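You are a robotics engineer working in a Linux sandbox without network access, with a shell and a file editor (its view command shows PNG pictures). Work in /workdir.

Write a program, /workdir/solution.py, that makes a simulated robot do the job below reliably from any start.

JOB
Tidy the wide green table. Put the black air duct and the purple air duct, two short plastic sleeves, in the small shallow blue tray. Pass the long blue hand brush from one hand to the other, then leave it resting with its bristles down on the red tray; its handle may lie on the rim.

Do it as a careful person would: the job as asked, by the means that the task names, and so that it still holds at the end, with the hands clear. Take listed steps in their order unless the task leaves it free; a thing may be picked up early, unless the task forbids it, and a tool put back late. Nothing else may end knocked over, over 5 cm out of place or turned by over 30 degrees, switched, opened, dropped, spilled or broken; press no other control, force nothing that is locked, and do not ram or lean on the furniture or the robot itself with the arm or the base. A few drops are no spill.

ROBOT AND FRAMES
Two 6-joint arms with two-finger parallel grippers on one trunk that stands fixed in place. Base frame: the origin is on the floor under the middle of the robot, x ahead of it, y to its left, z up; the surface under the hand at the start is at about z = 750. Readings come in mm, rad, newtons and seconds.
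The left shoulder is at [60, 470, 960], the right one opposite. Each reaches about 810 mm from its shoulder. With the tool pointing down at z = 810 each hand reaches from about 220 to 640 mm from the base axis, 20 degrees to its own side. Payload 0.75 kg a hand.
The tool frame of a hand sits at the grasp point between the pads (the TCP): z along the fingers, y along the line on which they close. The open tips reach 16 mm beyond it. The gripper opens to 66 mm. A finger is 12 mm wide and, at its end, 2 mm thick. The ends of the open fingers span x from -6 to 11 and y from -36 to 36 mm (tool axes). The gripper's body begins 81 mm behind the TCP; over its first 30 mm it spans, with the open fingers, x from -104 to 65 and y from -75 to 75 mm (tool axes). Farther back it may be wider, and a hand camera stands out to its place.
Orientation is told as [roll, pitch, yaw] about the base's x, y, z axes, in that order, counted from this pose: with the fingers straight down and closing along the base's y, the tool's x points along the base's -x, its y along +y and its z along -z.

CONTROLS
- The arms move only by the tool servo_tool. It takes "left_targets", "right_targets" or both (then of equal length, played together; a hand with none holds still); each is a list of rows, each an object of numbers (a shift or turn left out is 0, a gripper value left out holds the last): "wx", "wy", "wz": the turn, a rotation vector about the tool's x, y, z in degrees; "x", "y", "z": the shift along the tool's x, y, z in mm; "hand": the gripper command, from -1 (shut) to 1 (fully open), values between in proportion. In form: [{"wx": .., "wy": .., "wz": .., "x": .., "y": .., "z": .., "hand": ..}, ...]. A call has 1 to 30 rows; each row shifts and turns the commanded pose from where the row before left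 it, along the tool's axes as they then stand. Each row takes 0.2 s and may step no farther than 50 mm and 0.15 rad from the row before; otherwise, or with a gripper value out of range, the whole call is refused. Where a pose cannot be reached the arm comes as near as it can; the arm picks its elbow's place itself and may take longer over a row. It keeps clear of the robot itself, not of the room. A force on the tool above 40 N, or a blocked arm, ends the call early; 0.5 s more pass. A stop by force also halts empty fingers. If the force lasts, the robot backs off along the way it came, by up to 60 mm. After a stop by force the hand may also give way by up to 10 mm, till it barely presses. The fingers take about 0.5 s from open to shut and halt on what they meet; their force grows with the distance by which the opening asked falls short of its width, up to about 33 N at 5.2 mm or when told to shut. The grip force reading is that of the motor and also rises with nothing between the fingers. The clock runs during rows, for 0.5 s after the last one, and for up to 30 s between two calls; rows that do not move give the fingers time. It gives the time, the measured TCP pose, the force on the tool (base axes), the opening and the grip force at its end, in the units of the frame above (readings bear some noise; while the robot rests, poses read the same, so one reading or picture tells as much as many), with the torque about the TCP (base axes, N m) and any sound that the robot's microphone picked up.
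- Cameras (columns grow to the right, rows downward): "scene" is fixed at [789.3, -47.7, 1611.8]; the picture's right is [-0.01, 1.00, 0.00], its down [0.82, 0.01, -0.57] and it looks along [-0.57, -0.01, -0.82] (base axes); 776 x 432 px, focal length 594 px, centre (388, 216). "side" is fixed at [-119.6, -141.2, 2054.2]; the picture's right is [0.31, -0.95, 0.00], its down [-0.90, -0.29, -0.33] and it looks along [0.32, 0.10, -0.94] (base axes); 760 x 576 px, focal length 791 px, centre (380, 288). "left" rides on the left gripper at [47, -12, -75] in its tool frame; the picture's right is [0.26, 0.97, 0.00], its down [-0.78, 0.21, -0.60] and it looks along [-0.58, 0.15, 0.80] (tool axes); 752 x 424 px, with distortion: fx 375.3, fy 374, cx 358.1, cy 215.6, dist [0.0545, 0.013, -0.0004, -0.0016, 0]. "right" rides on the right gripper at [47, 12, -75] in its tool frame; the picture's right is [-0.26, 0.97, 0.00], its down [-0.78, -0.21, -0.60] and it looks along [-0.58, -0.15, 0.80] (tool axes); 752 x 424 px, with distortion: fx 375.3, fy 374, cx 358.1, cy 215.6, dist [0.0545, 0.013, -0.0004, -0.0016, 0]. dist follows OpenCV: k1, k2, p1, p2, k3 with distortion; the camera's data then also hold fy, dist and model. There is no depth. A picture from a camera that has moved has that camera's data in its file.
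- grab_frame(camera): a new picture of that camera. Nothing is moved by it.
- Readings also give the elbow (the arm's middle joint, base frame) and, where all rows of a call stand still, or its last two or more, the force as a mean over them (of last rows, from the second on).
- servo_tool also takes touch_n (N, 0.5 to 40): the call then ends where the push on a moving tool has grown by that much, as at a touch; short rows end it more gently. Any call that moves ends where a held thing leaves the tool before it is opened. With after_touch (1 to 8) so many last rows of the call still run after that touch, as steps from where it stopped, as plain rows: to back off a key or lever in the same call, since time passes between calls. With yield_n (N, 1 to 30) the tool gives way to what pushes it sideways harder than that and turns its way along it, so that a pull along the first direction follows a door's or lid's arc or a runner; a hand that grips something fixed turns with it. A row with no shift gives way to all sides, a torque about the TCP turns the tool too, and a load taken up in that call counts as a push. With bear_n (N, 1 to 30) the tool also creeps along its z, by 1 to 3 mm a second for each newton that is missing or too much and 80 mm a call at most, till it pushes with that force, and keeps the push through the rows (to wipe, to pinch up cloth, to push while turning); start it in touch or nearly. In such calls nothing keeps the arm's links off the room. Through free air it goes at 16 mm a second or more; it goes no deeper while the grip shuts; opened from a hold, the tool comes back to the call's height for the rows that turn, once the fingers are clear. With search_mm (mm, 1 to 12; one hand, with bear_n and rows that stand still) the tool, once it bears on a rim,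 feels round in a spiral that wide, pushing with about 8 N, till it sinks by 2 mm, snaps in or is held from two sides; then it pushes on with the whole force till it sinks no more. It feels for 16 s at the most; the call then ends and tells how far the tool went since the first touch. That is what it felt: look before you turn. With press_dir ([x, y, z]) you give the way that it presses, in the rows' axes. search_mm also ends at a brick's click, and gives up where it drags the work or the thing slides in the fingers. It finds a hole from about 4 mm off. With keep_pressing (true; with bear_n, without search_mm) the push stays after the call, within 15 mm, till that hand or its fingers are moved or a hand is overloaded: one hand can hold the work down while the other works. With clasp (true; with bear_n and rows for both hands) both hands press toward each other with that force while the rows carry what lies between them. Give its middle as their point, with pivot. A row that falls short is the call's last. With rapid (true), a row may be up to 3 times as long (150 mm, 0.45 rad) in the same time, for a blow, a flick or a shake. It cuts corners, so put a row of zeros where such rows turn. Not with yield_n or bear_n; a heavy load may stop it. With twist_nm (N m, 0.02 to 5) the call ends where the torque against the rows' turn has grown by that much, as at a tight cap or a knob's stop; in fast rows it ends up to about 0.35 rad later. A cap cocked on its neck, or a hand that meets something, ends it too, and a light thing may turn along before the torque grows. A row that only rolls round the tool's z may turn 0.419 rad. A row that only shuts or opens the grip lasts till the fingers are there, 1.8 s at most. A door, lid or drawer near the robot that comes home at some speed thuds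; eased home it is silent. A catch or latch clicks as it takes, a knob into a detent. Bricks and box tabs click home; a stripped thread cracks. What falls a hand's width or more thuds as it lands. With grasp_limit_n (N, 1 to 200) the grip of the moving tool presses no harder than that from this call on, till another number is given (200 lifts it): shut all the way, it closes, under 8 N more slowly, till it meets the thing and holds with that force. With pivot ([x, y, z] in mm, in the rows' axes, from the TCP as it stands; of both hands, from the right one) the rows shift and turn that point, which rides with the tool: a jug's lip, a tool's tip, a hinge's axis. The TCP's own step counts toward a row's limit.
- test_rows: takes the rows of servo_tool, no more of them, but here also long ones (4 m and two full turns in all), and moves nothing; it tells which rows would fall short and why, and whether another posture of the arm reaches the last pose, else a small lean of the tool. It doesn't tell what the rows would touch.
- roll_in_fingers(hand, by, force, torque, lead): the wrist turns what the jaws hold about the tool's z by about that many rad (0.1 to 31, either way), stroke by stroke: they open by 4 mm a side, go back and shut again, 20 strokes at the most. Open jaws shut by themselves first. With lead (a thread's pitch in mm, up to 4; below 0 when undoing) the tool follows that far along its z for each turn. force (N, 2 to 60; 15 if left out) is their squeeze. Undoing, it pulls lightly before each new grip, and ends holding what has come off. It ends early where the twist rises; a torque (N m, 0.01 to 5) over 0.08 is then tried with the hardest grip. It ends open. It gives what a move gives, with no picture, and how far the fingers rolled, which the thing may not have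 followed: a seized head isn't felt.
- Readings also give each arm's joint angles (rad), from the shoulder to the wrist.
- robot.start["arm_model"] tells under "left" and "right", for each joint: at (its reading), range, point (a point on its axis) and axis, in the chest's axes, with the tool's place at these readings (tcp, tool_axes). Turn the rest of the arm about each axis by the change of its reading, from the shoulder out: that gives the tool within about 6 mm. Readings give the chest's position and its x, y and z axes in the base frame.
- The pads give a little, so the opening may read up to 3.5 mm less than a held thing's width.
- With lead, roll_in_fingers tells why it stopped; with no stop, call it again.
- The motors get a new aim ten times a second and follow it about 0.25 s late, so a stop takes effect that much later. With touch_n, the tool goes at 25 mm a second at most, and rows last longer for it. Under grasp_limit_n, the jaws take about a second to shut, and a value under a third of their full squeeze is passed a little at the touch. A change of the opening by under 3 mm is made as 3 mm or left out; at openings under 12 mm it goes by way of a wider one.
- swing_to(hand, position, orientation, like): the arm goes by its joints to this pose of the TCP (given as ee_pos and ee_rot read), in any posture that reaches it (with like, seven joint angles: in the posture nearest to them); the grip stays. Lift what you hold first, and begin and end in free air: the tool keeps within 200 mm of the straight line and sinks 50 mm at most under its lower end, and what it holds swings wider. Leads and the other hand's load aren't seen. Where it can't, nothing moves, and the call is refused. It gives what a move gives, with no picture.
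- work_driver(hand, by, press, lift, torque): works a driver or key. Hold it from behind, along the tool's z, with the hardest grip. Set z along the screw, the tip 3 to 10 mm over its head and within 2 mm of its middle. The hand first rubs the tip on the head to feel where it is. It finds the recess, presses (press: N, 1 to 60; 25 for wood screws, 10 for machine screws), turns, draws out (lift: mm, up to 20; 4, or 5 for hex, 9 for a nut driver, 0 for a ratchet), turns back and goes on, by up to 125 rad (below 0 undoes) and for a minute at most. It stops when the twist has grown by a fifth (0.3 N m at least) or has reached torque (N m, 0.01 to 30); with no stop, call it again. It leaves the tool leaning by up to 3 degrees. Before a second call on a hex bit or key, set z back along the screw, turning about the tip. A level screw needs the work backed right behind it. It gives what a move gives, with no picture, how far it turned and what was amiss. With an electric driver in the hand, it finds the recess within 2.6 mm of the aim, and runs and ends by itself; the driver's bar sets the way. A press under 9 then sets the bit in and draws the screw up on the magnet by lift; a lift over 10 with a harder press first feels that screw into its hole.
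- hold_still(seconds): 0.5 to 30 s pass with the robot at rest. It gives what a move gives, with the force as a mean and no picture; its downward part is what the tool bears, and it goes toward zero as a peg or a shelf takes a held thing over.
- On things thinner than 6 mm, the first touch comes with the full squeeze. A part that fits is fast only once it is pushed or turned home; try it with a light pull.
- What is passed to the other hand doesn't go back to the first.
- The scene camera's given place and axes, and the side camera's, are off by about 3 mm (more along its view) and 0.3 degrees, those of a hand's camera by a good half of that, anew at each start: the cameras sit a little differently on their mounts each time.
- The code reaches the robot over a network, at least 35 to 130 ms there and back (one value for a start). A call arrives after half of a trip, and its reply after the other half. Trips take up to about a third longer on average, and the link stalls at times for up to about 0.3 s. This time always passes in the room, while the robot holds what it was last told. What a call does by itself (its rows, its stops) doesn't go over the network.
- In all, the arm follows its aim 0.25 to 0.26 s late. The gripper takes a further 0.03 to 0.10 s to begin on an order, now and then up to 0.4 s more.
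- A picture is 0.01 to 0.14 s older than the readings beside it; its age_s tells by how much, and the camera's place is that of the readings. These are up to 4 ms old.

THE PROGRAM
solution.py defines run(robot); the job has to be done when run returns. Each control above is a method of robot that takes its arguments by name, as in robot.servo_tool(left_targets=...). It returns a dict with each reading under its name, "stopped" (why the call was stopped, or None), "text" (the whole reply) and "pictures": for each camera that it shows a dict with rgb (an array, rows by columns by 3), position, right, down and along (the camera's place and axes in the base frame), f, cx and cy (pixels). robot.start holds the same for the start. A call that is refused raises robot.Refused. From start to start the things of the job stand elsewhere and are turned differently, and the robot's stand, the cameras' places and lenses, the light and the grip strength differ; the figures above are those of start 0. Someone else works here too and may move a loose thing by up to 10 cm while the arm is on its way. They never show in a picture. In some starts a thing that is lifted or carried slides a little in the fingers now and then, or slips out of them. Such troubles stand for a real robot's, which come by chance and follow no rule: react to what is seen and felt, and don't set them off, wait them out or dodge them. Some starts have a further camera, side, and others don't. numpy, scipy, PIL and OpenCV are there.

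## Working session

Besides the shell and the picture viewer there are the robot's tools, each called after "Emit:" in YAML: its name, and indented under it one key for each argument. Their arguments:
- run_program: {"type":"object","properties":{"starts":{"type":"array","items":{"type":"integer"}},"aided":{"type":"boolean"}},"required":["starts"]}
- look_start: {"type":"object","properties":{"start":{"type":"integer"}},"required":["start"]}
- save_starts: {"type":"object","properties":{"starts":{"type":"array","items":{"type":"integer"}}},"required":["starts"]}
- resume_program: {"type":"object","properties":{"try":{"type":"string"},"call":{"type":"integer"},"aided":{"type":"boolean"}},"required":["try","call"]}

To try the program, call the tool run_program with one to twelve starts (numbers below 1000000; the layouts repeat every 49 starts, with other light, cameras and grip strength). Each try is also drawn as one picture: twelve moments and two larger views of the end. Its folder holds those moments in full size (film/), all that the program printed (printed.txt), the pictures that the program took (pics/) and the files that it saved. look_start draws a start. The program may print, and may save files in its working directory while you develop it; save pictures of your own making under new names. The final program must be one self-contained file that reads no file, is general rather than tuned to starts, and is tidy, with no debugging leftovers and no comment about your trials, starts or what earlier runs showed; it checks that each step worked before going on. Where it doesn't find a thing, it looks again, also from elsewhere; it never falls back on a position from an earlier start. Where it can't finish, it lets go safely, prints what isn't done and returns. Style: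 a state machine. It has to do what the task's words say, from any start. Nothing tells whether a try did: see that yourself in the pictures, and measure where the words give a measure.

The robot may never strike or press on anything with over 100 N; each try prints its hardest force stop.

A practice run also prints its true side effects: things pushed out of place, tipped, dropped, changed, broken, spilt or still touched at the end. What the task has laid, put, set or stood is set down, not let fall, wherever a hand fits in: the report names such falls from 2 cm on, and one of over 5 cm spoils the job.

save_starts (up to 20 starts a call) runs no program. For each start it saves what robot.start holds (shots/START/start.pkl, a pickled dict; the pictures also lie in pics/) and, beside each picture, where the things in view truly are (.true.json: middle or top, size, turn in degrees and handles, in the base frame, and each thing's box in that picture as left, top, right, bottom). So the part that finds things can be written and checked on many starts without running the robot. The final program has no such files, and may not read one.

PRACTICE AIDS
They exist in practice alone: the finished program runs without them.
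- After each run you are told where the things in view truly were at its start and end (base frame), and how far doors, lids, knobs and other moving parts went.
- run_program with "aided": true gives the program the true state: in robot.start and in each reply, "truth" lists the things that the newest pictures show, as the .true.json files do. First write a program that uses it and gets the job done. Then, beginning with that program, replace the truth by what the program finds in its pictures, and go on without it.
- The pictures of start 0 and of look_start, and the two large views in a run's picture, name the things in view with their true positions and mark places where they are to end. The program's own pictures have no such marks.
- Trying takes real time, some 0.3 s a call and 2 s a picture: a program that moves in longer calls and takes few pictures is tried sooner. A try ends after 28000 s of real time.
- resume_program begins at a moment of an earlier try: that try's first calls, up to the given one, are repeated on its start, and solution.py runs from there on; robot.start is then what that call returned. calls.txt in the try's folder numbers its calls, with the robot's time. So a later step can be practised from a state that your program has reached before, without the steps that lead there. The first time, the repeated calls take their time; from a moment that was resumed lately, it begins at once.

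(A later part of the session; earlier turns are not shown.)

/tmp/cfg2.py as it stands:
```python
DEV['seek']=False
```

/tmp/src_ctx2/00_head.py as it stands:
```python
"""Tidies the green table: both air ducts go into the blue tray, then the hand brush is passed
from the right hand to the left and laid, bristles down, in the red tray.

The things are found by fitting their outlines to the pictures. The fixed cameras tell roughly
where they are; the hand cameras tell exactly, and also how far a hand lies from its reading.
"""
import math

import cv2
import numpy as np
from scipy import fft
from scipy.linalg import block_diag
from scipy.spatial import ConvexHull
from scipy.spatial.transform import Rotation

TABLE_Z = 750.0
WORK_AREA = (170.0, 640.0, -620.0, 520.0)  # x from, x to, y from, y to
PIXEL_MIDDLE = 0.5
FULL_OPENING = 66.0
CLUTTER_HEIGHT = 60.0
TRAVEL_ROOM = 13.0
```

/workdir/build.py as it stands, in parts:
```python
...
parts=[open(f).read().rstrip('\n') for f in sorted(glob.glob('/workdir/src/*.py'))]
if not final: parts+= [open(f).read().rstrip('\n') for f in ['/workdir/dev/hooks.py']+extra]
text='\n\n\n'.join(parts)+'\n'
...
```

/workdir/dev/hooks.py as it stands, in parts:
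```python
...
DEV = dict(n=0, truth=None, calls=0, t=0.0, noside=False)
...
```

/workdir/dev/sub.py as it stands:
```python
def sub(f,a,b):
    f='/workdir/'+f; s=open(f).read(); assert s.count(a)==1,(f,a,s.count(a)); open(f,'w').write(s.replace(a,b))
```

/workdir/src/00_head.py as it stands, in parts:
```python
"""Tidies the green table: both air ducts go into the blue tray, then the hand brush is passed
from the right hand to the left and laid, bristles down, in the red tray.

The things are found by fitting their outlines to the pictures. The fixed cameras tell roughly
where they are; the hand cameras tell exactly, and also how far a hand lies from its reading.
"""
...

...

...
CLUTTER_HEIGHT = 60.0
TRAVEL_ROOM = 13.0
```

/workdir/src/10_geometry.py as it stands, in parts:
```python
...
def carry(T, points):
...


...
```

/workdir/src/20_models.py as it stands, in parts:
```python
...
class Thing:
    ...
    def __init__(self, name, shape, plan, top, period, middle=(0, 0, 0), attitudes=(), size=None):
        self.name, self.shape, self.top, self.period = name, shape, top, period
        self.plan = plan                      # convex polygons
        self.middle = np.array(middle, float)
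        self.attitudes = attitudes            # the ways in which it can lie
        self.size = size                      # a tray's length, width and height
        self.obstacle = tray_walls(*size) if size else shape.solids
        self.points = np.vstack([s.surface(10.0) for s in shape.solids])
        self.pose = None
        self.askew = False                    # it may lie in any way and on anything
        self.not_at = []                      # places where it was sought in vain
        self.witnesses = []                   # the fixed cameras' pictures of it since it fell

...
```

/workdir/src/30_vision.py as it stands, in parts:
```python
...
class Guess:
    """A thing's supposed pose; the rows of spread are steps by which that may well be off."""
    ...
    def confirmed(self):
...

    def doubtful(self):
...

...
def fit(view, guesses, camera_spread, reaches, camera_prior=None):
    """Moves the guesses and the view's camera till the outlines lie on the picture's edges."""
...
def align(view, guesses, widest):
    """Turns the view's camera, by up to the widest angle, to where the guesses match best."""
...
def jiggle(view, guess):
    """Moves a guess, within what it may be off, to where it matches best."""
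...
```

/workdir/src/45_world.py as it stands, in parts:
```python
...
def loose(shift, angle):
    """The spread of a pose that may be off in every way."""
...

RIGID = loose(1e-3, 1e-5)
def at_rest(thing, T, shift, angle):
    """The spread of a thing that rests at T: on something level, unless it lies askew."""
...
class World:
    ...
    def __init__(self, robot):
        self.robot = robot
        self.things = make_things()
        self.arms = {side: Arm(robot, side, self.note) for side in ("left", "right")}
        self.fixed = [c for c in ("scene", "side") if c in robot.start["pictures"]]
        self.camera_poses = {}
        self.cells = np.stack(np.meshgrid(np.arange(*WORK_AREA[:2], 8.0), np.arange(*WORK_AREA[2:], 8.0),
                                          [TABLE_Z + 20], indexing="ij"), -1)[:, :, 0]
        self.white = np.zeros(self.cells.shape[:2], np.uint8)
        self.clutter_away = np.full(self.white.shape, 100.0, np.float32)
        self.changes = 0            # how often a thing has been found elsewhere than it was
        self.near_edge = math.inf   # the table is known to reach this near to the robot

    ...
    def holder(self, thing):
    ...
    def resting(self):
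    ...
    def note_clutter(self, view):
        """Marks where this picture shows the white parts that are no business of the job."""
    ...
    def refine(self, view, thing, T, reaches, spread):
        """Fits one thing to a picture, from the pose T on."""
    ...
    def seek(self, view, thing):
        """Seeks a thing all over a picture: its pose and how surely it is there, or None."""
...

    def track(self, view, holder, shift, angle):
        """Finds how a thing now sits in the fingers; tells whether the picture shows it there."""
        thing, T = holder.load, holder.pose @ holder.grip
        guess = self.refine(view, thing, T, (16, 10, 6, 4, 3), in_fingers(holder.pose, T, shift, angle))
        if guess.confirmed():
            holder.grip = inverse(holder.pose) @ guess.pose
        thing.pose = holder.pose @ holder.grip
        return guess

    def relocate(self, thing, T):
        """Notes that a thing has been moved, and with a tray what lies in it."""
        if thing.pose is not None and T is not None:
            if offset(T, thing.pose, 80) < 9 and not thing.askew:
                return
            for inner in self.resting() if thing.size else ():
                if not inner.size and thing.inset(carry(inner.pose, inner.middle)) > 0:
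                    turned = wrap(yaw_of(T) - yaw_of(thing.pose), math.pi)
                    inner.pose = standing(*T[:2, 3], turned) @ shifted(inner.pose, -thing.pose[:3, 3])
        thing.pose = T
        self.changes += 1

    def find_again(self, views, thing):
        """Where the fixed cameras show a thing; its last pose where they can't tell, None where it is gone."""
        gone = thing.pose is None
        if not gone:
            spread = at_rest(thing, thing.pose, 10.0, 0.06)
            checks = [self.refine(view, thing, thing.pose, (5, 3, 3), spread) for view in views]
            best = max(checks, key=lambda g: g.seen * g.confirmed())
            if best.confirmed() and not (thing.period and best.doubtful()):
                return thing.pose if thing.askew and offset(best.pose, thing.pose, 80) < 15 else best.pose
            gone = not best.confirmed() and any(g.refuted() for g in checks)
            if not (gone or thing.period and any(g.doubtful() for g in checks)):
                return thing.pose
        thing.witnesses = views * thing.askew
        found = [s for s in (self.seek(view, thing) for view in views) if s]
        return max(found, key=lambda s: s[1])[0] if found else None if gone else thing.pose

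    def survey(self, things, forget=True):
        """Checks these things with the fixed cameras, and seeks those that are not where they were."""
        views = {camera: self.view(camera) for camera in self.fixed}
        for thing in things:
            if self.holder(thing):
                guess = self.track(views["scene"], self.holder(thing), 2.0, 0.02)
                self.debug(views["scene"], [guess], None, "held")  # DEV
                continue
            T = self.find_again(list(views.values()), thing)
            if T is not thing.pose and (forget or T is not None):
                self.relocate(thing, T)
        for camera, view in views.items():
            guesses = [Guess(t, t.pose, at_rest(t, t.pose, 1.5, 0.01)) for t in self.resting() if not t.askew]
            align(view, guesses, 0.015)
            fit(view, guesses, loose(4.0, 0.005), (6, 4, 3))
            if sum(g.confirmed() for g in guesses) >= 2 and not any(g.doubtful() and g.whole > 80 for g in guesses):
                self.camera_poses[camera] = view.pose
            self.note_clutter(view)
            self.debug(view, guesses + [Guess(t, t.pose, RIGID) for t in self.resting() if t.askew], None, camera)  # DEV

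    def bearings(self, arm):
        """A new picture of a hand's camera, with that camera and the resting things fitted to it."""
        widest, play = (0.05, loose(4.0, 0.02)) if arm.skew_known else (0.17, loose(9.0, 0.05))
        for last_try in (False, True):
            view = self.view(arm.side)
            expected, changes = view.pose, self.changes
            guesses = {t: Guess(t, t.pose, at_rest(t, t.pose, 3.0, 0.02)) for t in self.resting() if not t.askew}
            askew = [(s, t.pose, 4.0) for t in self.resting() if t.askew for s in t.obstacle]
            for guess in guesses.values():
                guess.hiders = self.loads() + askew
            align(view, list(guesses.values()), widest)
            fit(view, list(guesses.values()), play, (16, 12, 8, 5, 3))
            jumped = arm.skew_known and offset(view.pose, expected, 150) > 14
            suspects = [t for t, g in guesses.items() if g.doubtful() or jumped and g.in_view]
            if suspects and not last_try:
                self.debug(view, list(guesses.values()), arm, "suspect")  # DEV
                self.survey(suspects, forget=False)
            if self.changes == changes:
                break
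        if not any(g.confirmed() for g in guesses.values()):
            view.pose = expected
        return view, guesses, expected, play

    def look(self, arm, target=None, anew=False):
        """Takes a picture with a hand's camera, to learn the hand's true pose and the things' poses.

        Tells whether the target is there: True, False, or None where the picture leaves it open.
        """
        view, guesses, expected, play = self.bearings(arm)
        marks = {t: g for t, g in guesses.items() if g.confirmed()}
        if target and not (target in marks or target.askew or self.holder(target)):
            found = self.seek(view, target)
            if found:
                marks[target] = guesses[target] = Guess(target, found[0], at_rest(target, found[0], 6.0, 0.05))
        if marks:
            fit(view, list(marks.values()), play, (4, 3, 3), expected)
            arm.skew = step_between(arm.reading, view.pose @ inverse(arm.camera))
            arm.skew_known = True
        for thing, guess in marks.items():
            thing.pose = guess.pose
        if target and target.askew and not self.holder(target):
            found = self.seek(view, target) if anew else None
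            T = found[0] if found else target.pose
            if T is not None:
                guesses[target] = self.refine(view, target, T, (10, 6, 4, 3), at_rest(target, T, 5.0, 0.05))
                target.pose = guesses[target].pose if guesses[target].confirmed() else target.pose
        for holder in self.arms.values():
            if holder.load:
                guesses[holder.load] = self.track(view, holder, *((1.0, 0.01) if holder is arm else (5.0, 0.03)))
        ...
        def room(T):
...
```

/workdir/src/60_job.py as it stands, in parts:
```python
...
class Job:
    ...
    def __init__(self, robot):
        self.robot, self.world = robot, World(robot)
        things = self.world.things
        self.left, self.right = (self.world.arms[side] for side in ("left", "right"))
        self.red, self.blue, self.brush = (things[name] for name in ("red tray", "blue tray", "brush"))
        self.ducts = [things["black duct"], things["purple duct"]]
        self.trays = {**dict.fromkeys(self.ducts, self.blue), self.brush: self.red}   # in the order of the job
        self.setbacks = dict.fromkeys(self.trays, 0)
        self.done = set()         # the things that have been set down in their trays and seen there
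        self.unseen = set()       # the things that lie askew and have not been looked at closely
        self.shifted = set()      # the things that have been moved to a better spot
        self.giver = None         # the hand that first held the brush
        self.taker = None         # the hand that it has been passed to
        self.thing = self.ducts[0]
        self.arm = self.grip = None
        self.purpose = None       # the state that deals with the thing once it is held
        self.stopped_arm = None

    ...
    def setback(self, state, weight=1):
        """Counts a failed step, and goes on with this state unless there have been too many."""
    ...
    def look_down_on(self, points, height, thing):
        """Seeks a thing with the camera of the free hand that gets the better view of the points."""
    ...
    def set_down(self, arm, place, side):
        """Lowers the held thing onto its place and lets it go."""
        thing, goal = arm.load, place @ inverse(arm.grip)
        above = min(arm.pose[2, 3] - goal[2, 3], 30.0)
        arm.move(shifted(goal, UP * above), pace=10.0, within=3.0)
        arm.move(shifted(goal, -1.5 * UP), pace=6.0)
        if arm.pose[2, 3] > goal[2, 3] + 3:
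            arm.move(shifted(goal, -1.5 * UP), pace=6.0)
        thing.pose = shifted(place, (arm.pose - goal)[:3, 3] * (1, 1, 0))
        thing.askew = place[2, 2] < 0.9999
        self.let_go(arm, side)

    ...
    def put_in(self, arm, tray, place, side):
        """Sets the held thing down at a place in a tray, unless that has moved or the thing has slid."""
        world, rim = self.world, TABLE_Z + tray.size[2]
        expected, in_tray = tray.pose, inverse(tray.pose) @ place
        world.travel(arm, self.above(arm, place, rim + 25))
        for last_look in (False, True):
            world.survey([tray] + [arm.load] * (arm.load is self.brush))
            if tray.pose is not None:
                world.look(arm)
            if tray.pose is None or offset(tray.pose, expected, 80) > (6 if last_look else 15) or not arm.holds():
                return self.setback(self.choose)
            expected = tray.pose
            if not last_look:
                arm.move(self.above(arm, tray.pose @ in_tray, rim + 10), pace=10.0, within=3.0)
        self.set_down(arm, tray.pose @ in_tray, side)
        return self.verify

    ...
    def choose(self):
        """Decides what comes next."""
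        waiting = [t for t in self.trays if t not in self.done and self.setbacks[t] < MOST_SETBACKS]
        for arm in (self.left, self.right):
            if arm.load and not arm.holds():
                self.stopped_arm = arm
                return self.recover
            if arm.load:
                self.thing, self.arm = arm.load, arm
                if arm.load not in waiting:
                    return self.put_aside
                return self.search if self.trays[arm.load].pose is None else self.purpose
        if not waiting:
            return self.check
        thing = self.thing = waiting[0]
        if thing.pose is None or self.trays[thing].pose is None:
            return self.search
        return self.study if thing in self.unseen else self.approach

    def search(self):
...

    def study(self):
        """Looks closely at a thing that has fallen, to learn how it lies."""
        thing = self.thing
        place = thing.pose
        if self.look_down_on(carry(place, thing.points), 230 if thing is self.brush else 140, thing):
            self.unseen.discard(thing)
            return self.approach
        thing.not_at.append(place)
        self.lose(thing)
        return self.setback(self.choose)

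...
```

View /tmp/m.png

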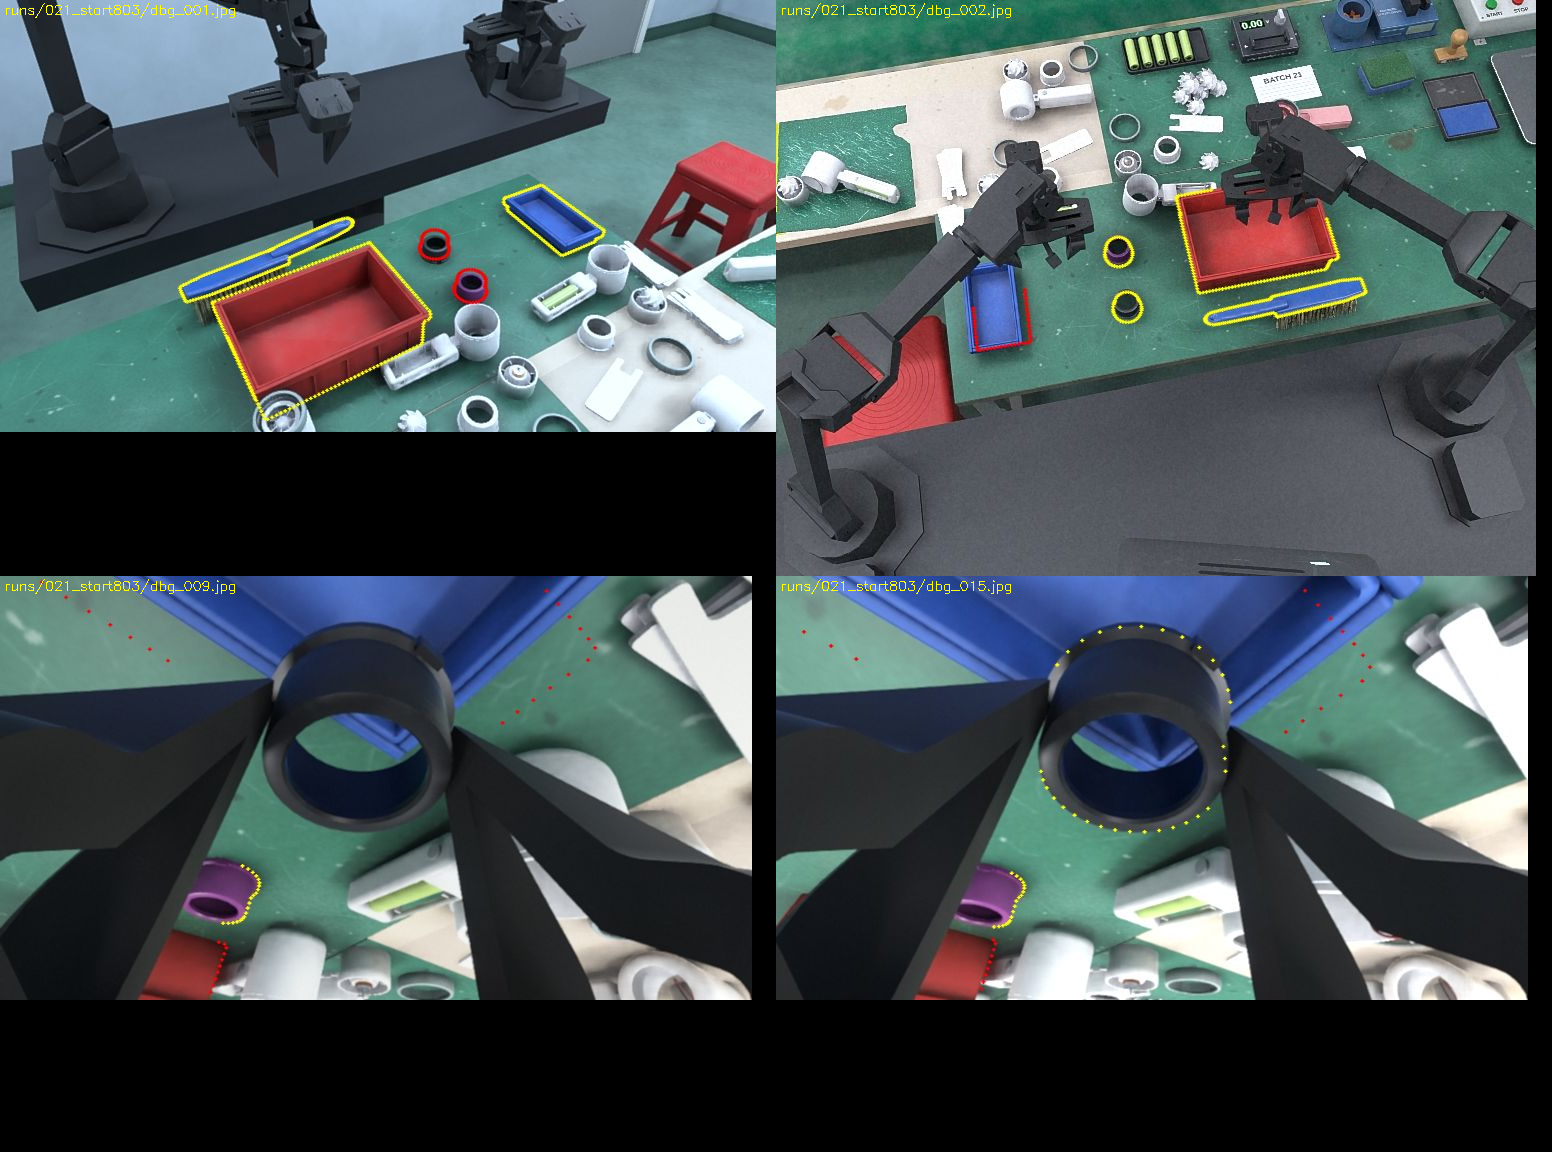

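```bash
cd /workdir; cp -r src /tmp/src_ctx5; cat > /tmp/p7.py <<'EOF'
import sys; sys.path.insert(0,'/workdir/dev')
from sub import sub
sub('src/60_job.py', "thing.askew = place[2, 2] < 0.9999", "thing.askew = bool(place[2, 2] < 0.9999)")
sub('src/00_head.py', "TRAVEL_ROOM = 13.0", "TRAVEL_ROOM = 13.0\nROUGH, SURE = 7.0, 3.0   # how far off a thing may be, as a fixed camera or a hand's camera has seen it")
sub('src/20_models.py', """        self.pose = None
        self.askew""", """        self.pose, self.doubt = None, ROUGH
        self.askew""")
sub('src/45_world.py', """        self.camera_poses = {}
""", """        self.camera_poses = {}
        self.last_views = {}        # of the fixed cameras
""")
sub('src/45_world.py', """        thing.pose = T
        self.changes += 1""", """        thing.pose, thing.doubt = T, ROUGH
        self.changes += 1""")
sub('src/45_world.py', """        thing.witnesses = views * thing.askew
""", """        thing.witnesses = views if thing.askew else []
""")
old = open('/workdir/src/45_world.py').read()
a = old.index("    def survey(self, things"); b = old.index("    def bearings(")
sub('src/45_world.py', old[a:b], '''    def calibrate(self):
        """Fits the fixed cameras' last pictures to where the hands' cameras have since shown the things to be."""
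        for camera, view in self.last_views.items():
            guesses = [Guess(t, t.pose, at_rest(t, t.pose, t.doubt / 2, t.doubt / 300))
                       for t in self.resting() if not t.askew]
            align(view, guesses, 0.015)
            fit(view, guesses, loose(4.0, 0.005), (8, 6, 4, 3))
            if sum(g.confirmed() for g in guesses) >= 2 and not any(g.doubtful() and g.whole > 80 for g in guesses):
                self.camera_poses[camera] = view.pose
            self.debug(view, guesses + [Guess(t, t.pose, RIGID) for t in self.resting() if t.askew], None, camera)  # DEV

    def survey(self, things, forget=True):
        """Checks these things with the fixed cameras, and seeks those that are not where they were."""
        self.calibrate()
        views = self.last_views = {camera: self.view(camera) for camera in self.fixed}
        for thing in things:
            if self.holder(thing):
                guess = self.track(views["scene"], self.holder(thing), 2.0, 0.02)
                self.debug(views["scene"], [guess], None, "held")  # DEV
                continue
            T = self.find_again(list(views.values()), thing)
            if T is not thing.pose and (forget or T is not None):
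                self.relocate(thing, T)
        for view in views.values():
            self.note_clutter(view)

''')
sub('src/45_world.py', """            guesses = {t: Guess(t, t.pose, at_rest(t, t.pose, 3.0, 0.02)) for t in self.resting() if not t.askew}
""", """            guesses = {t: Guess(t, t.pose, at_rest(t, t.pose, t.doubt, t.doubt / 150))
                       for t in self.resting() if not t.askew}
""")
sub('src/45_world.py', """            align(view, list(guesses.values()), widest)
""", """            align(view, list(guesses.values()), widest)
            for thing, guess in guesses.items():
                if thing.doubt > SURE:
                    jiggle(view, guess)
""")
sub('src/45_world.py', """            found = self.seek(view, target)
            if found:
                marks[target] = guesses[target] = Guess(target, found[0], at_rest(target, found[0], 6.0, 0.05))
""", """            T = self.find_near(view, target)
            if T is not None:
                marks[target] = guesses[target] = Guess(target, T, at_rest(target, T, 6.0, 0.05))
""")
sub('src/45_world.py', """        for thing, guess in marks.items():
            thing.pose = guess.pose
""", """        for thing, guess in marks.items():
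            thing.pose, thing.doubt = guess.pose, SURE if guess.seen > 0.3 * guess.whole else thing.doubt
""")
sub('src/45_world.py', """    def track(self, view, holder""", '''    def find_near(self, view, thing):
        """Where a picture shows a thing: near where it was, or else anywhere; None where it doesn't."""
        if thing.pose is not None:
            guess = self.refine(view, thing, thing.pose, (16, 10, 6, 4, 3), at_rest(thing, thing.pose, 12.0, 0.06))
            if guess.confirmed() and guess.share > 0.72:
                return guess.pose
            if thing.size and guess.in_view < 0.4 * guess.whole:
                return None
        found = self.seek(view, thing)
        return found and found[0]

    def track(self, view, holder''')
sub('src/60_job.py', """        self.unseen = set()       # the things that lie askew and have not been looked at closely""",
 """        self.unseen = {self.blue}   # the things that are yet to be looked at closely""")
sub('src/60_job.py', """        return self.study if thing in self.unseen else self.approach
""", """        if self.trays[thing] in self.unseen:
            return self.inspect
        return self.study if thing in self.unseen else self.approach
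""")
sub('src/60_job.py', """    def study(self):""", '''    def inspect(self):
        """Looks closely at the small tray, which leaves the fingers little room."""
        tray = self.trays[self.thing]
        self.unseen.discard(tray)
        if self.look_down_on(carry(tray.pose, tray.points), 190, tray):
            return self.choose
        return self.setback(self.survey)

    def study(self):''')
sub('src/60_job.py', """            if tray.pose is not None:
                world.look(arm)
""", """            if tray.pose is not None:
                world.look(arm, tray)
""")
EOF
python3 /tmp/p7.py; python3 build.py /tmp/cfg2.py; python3 -c "
print([l+49*k for l,k in zip([28,29,30,31,33,34,35,36,37,39,41],range(24,50))])"
```

```text
2026 lines dev
[1204, 1254, 1304, 1354, 1405, 1455, 1505, 1555, 1605, 1656, 1707]
```

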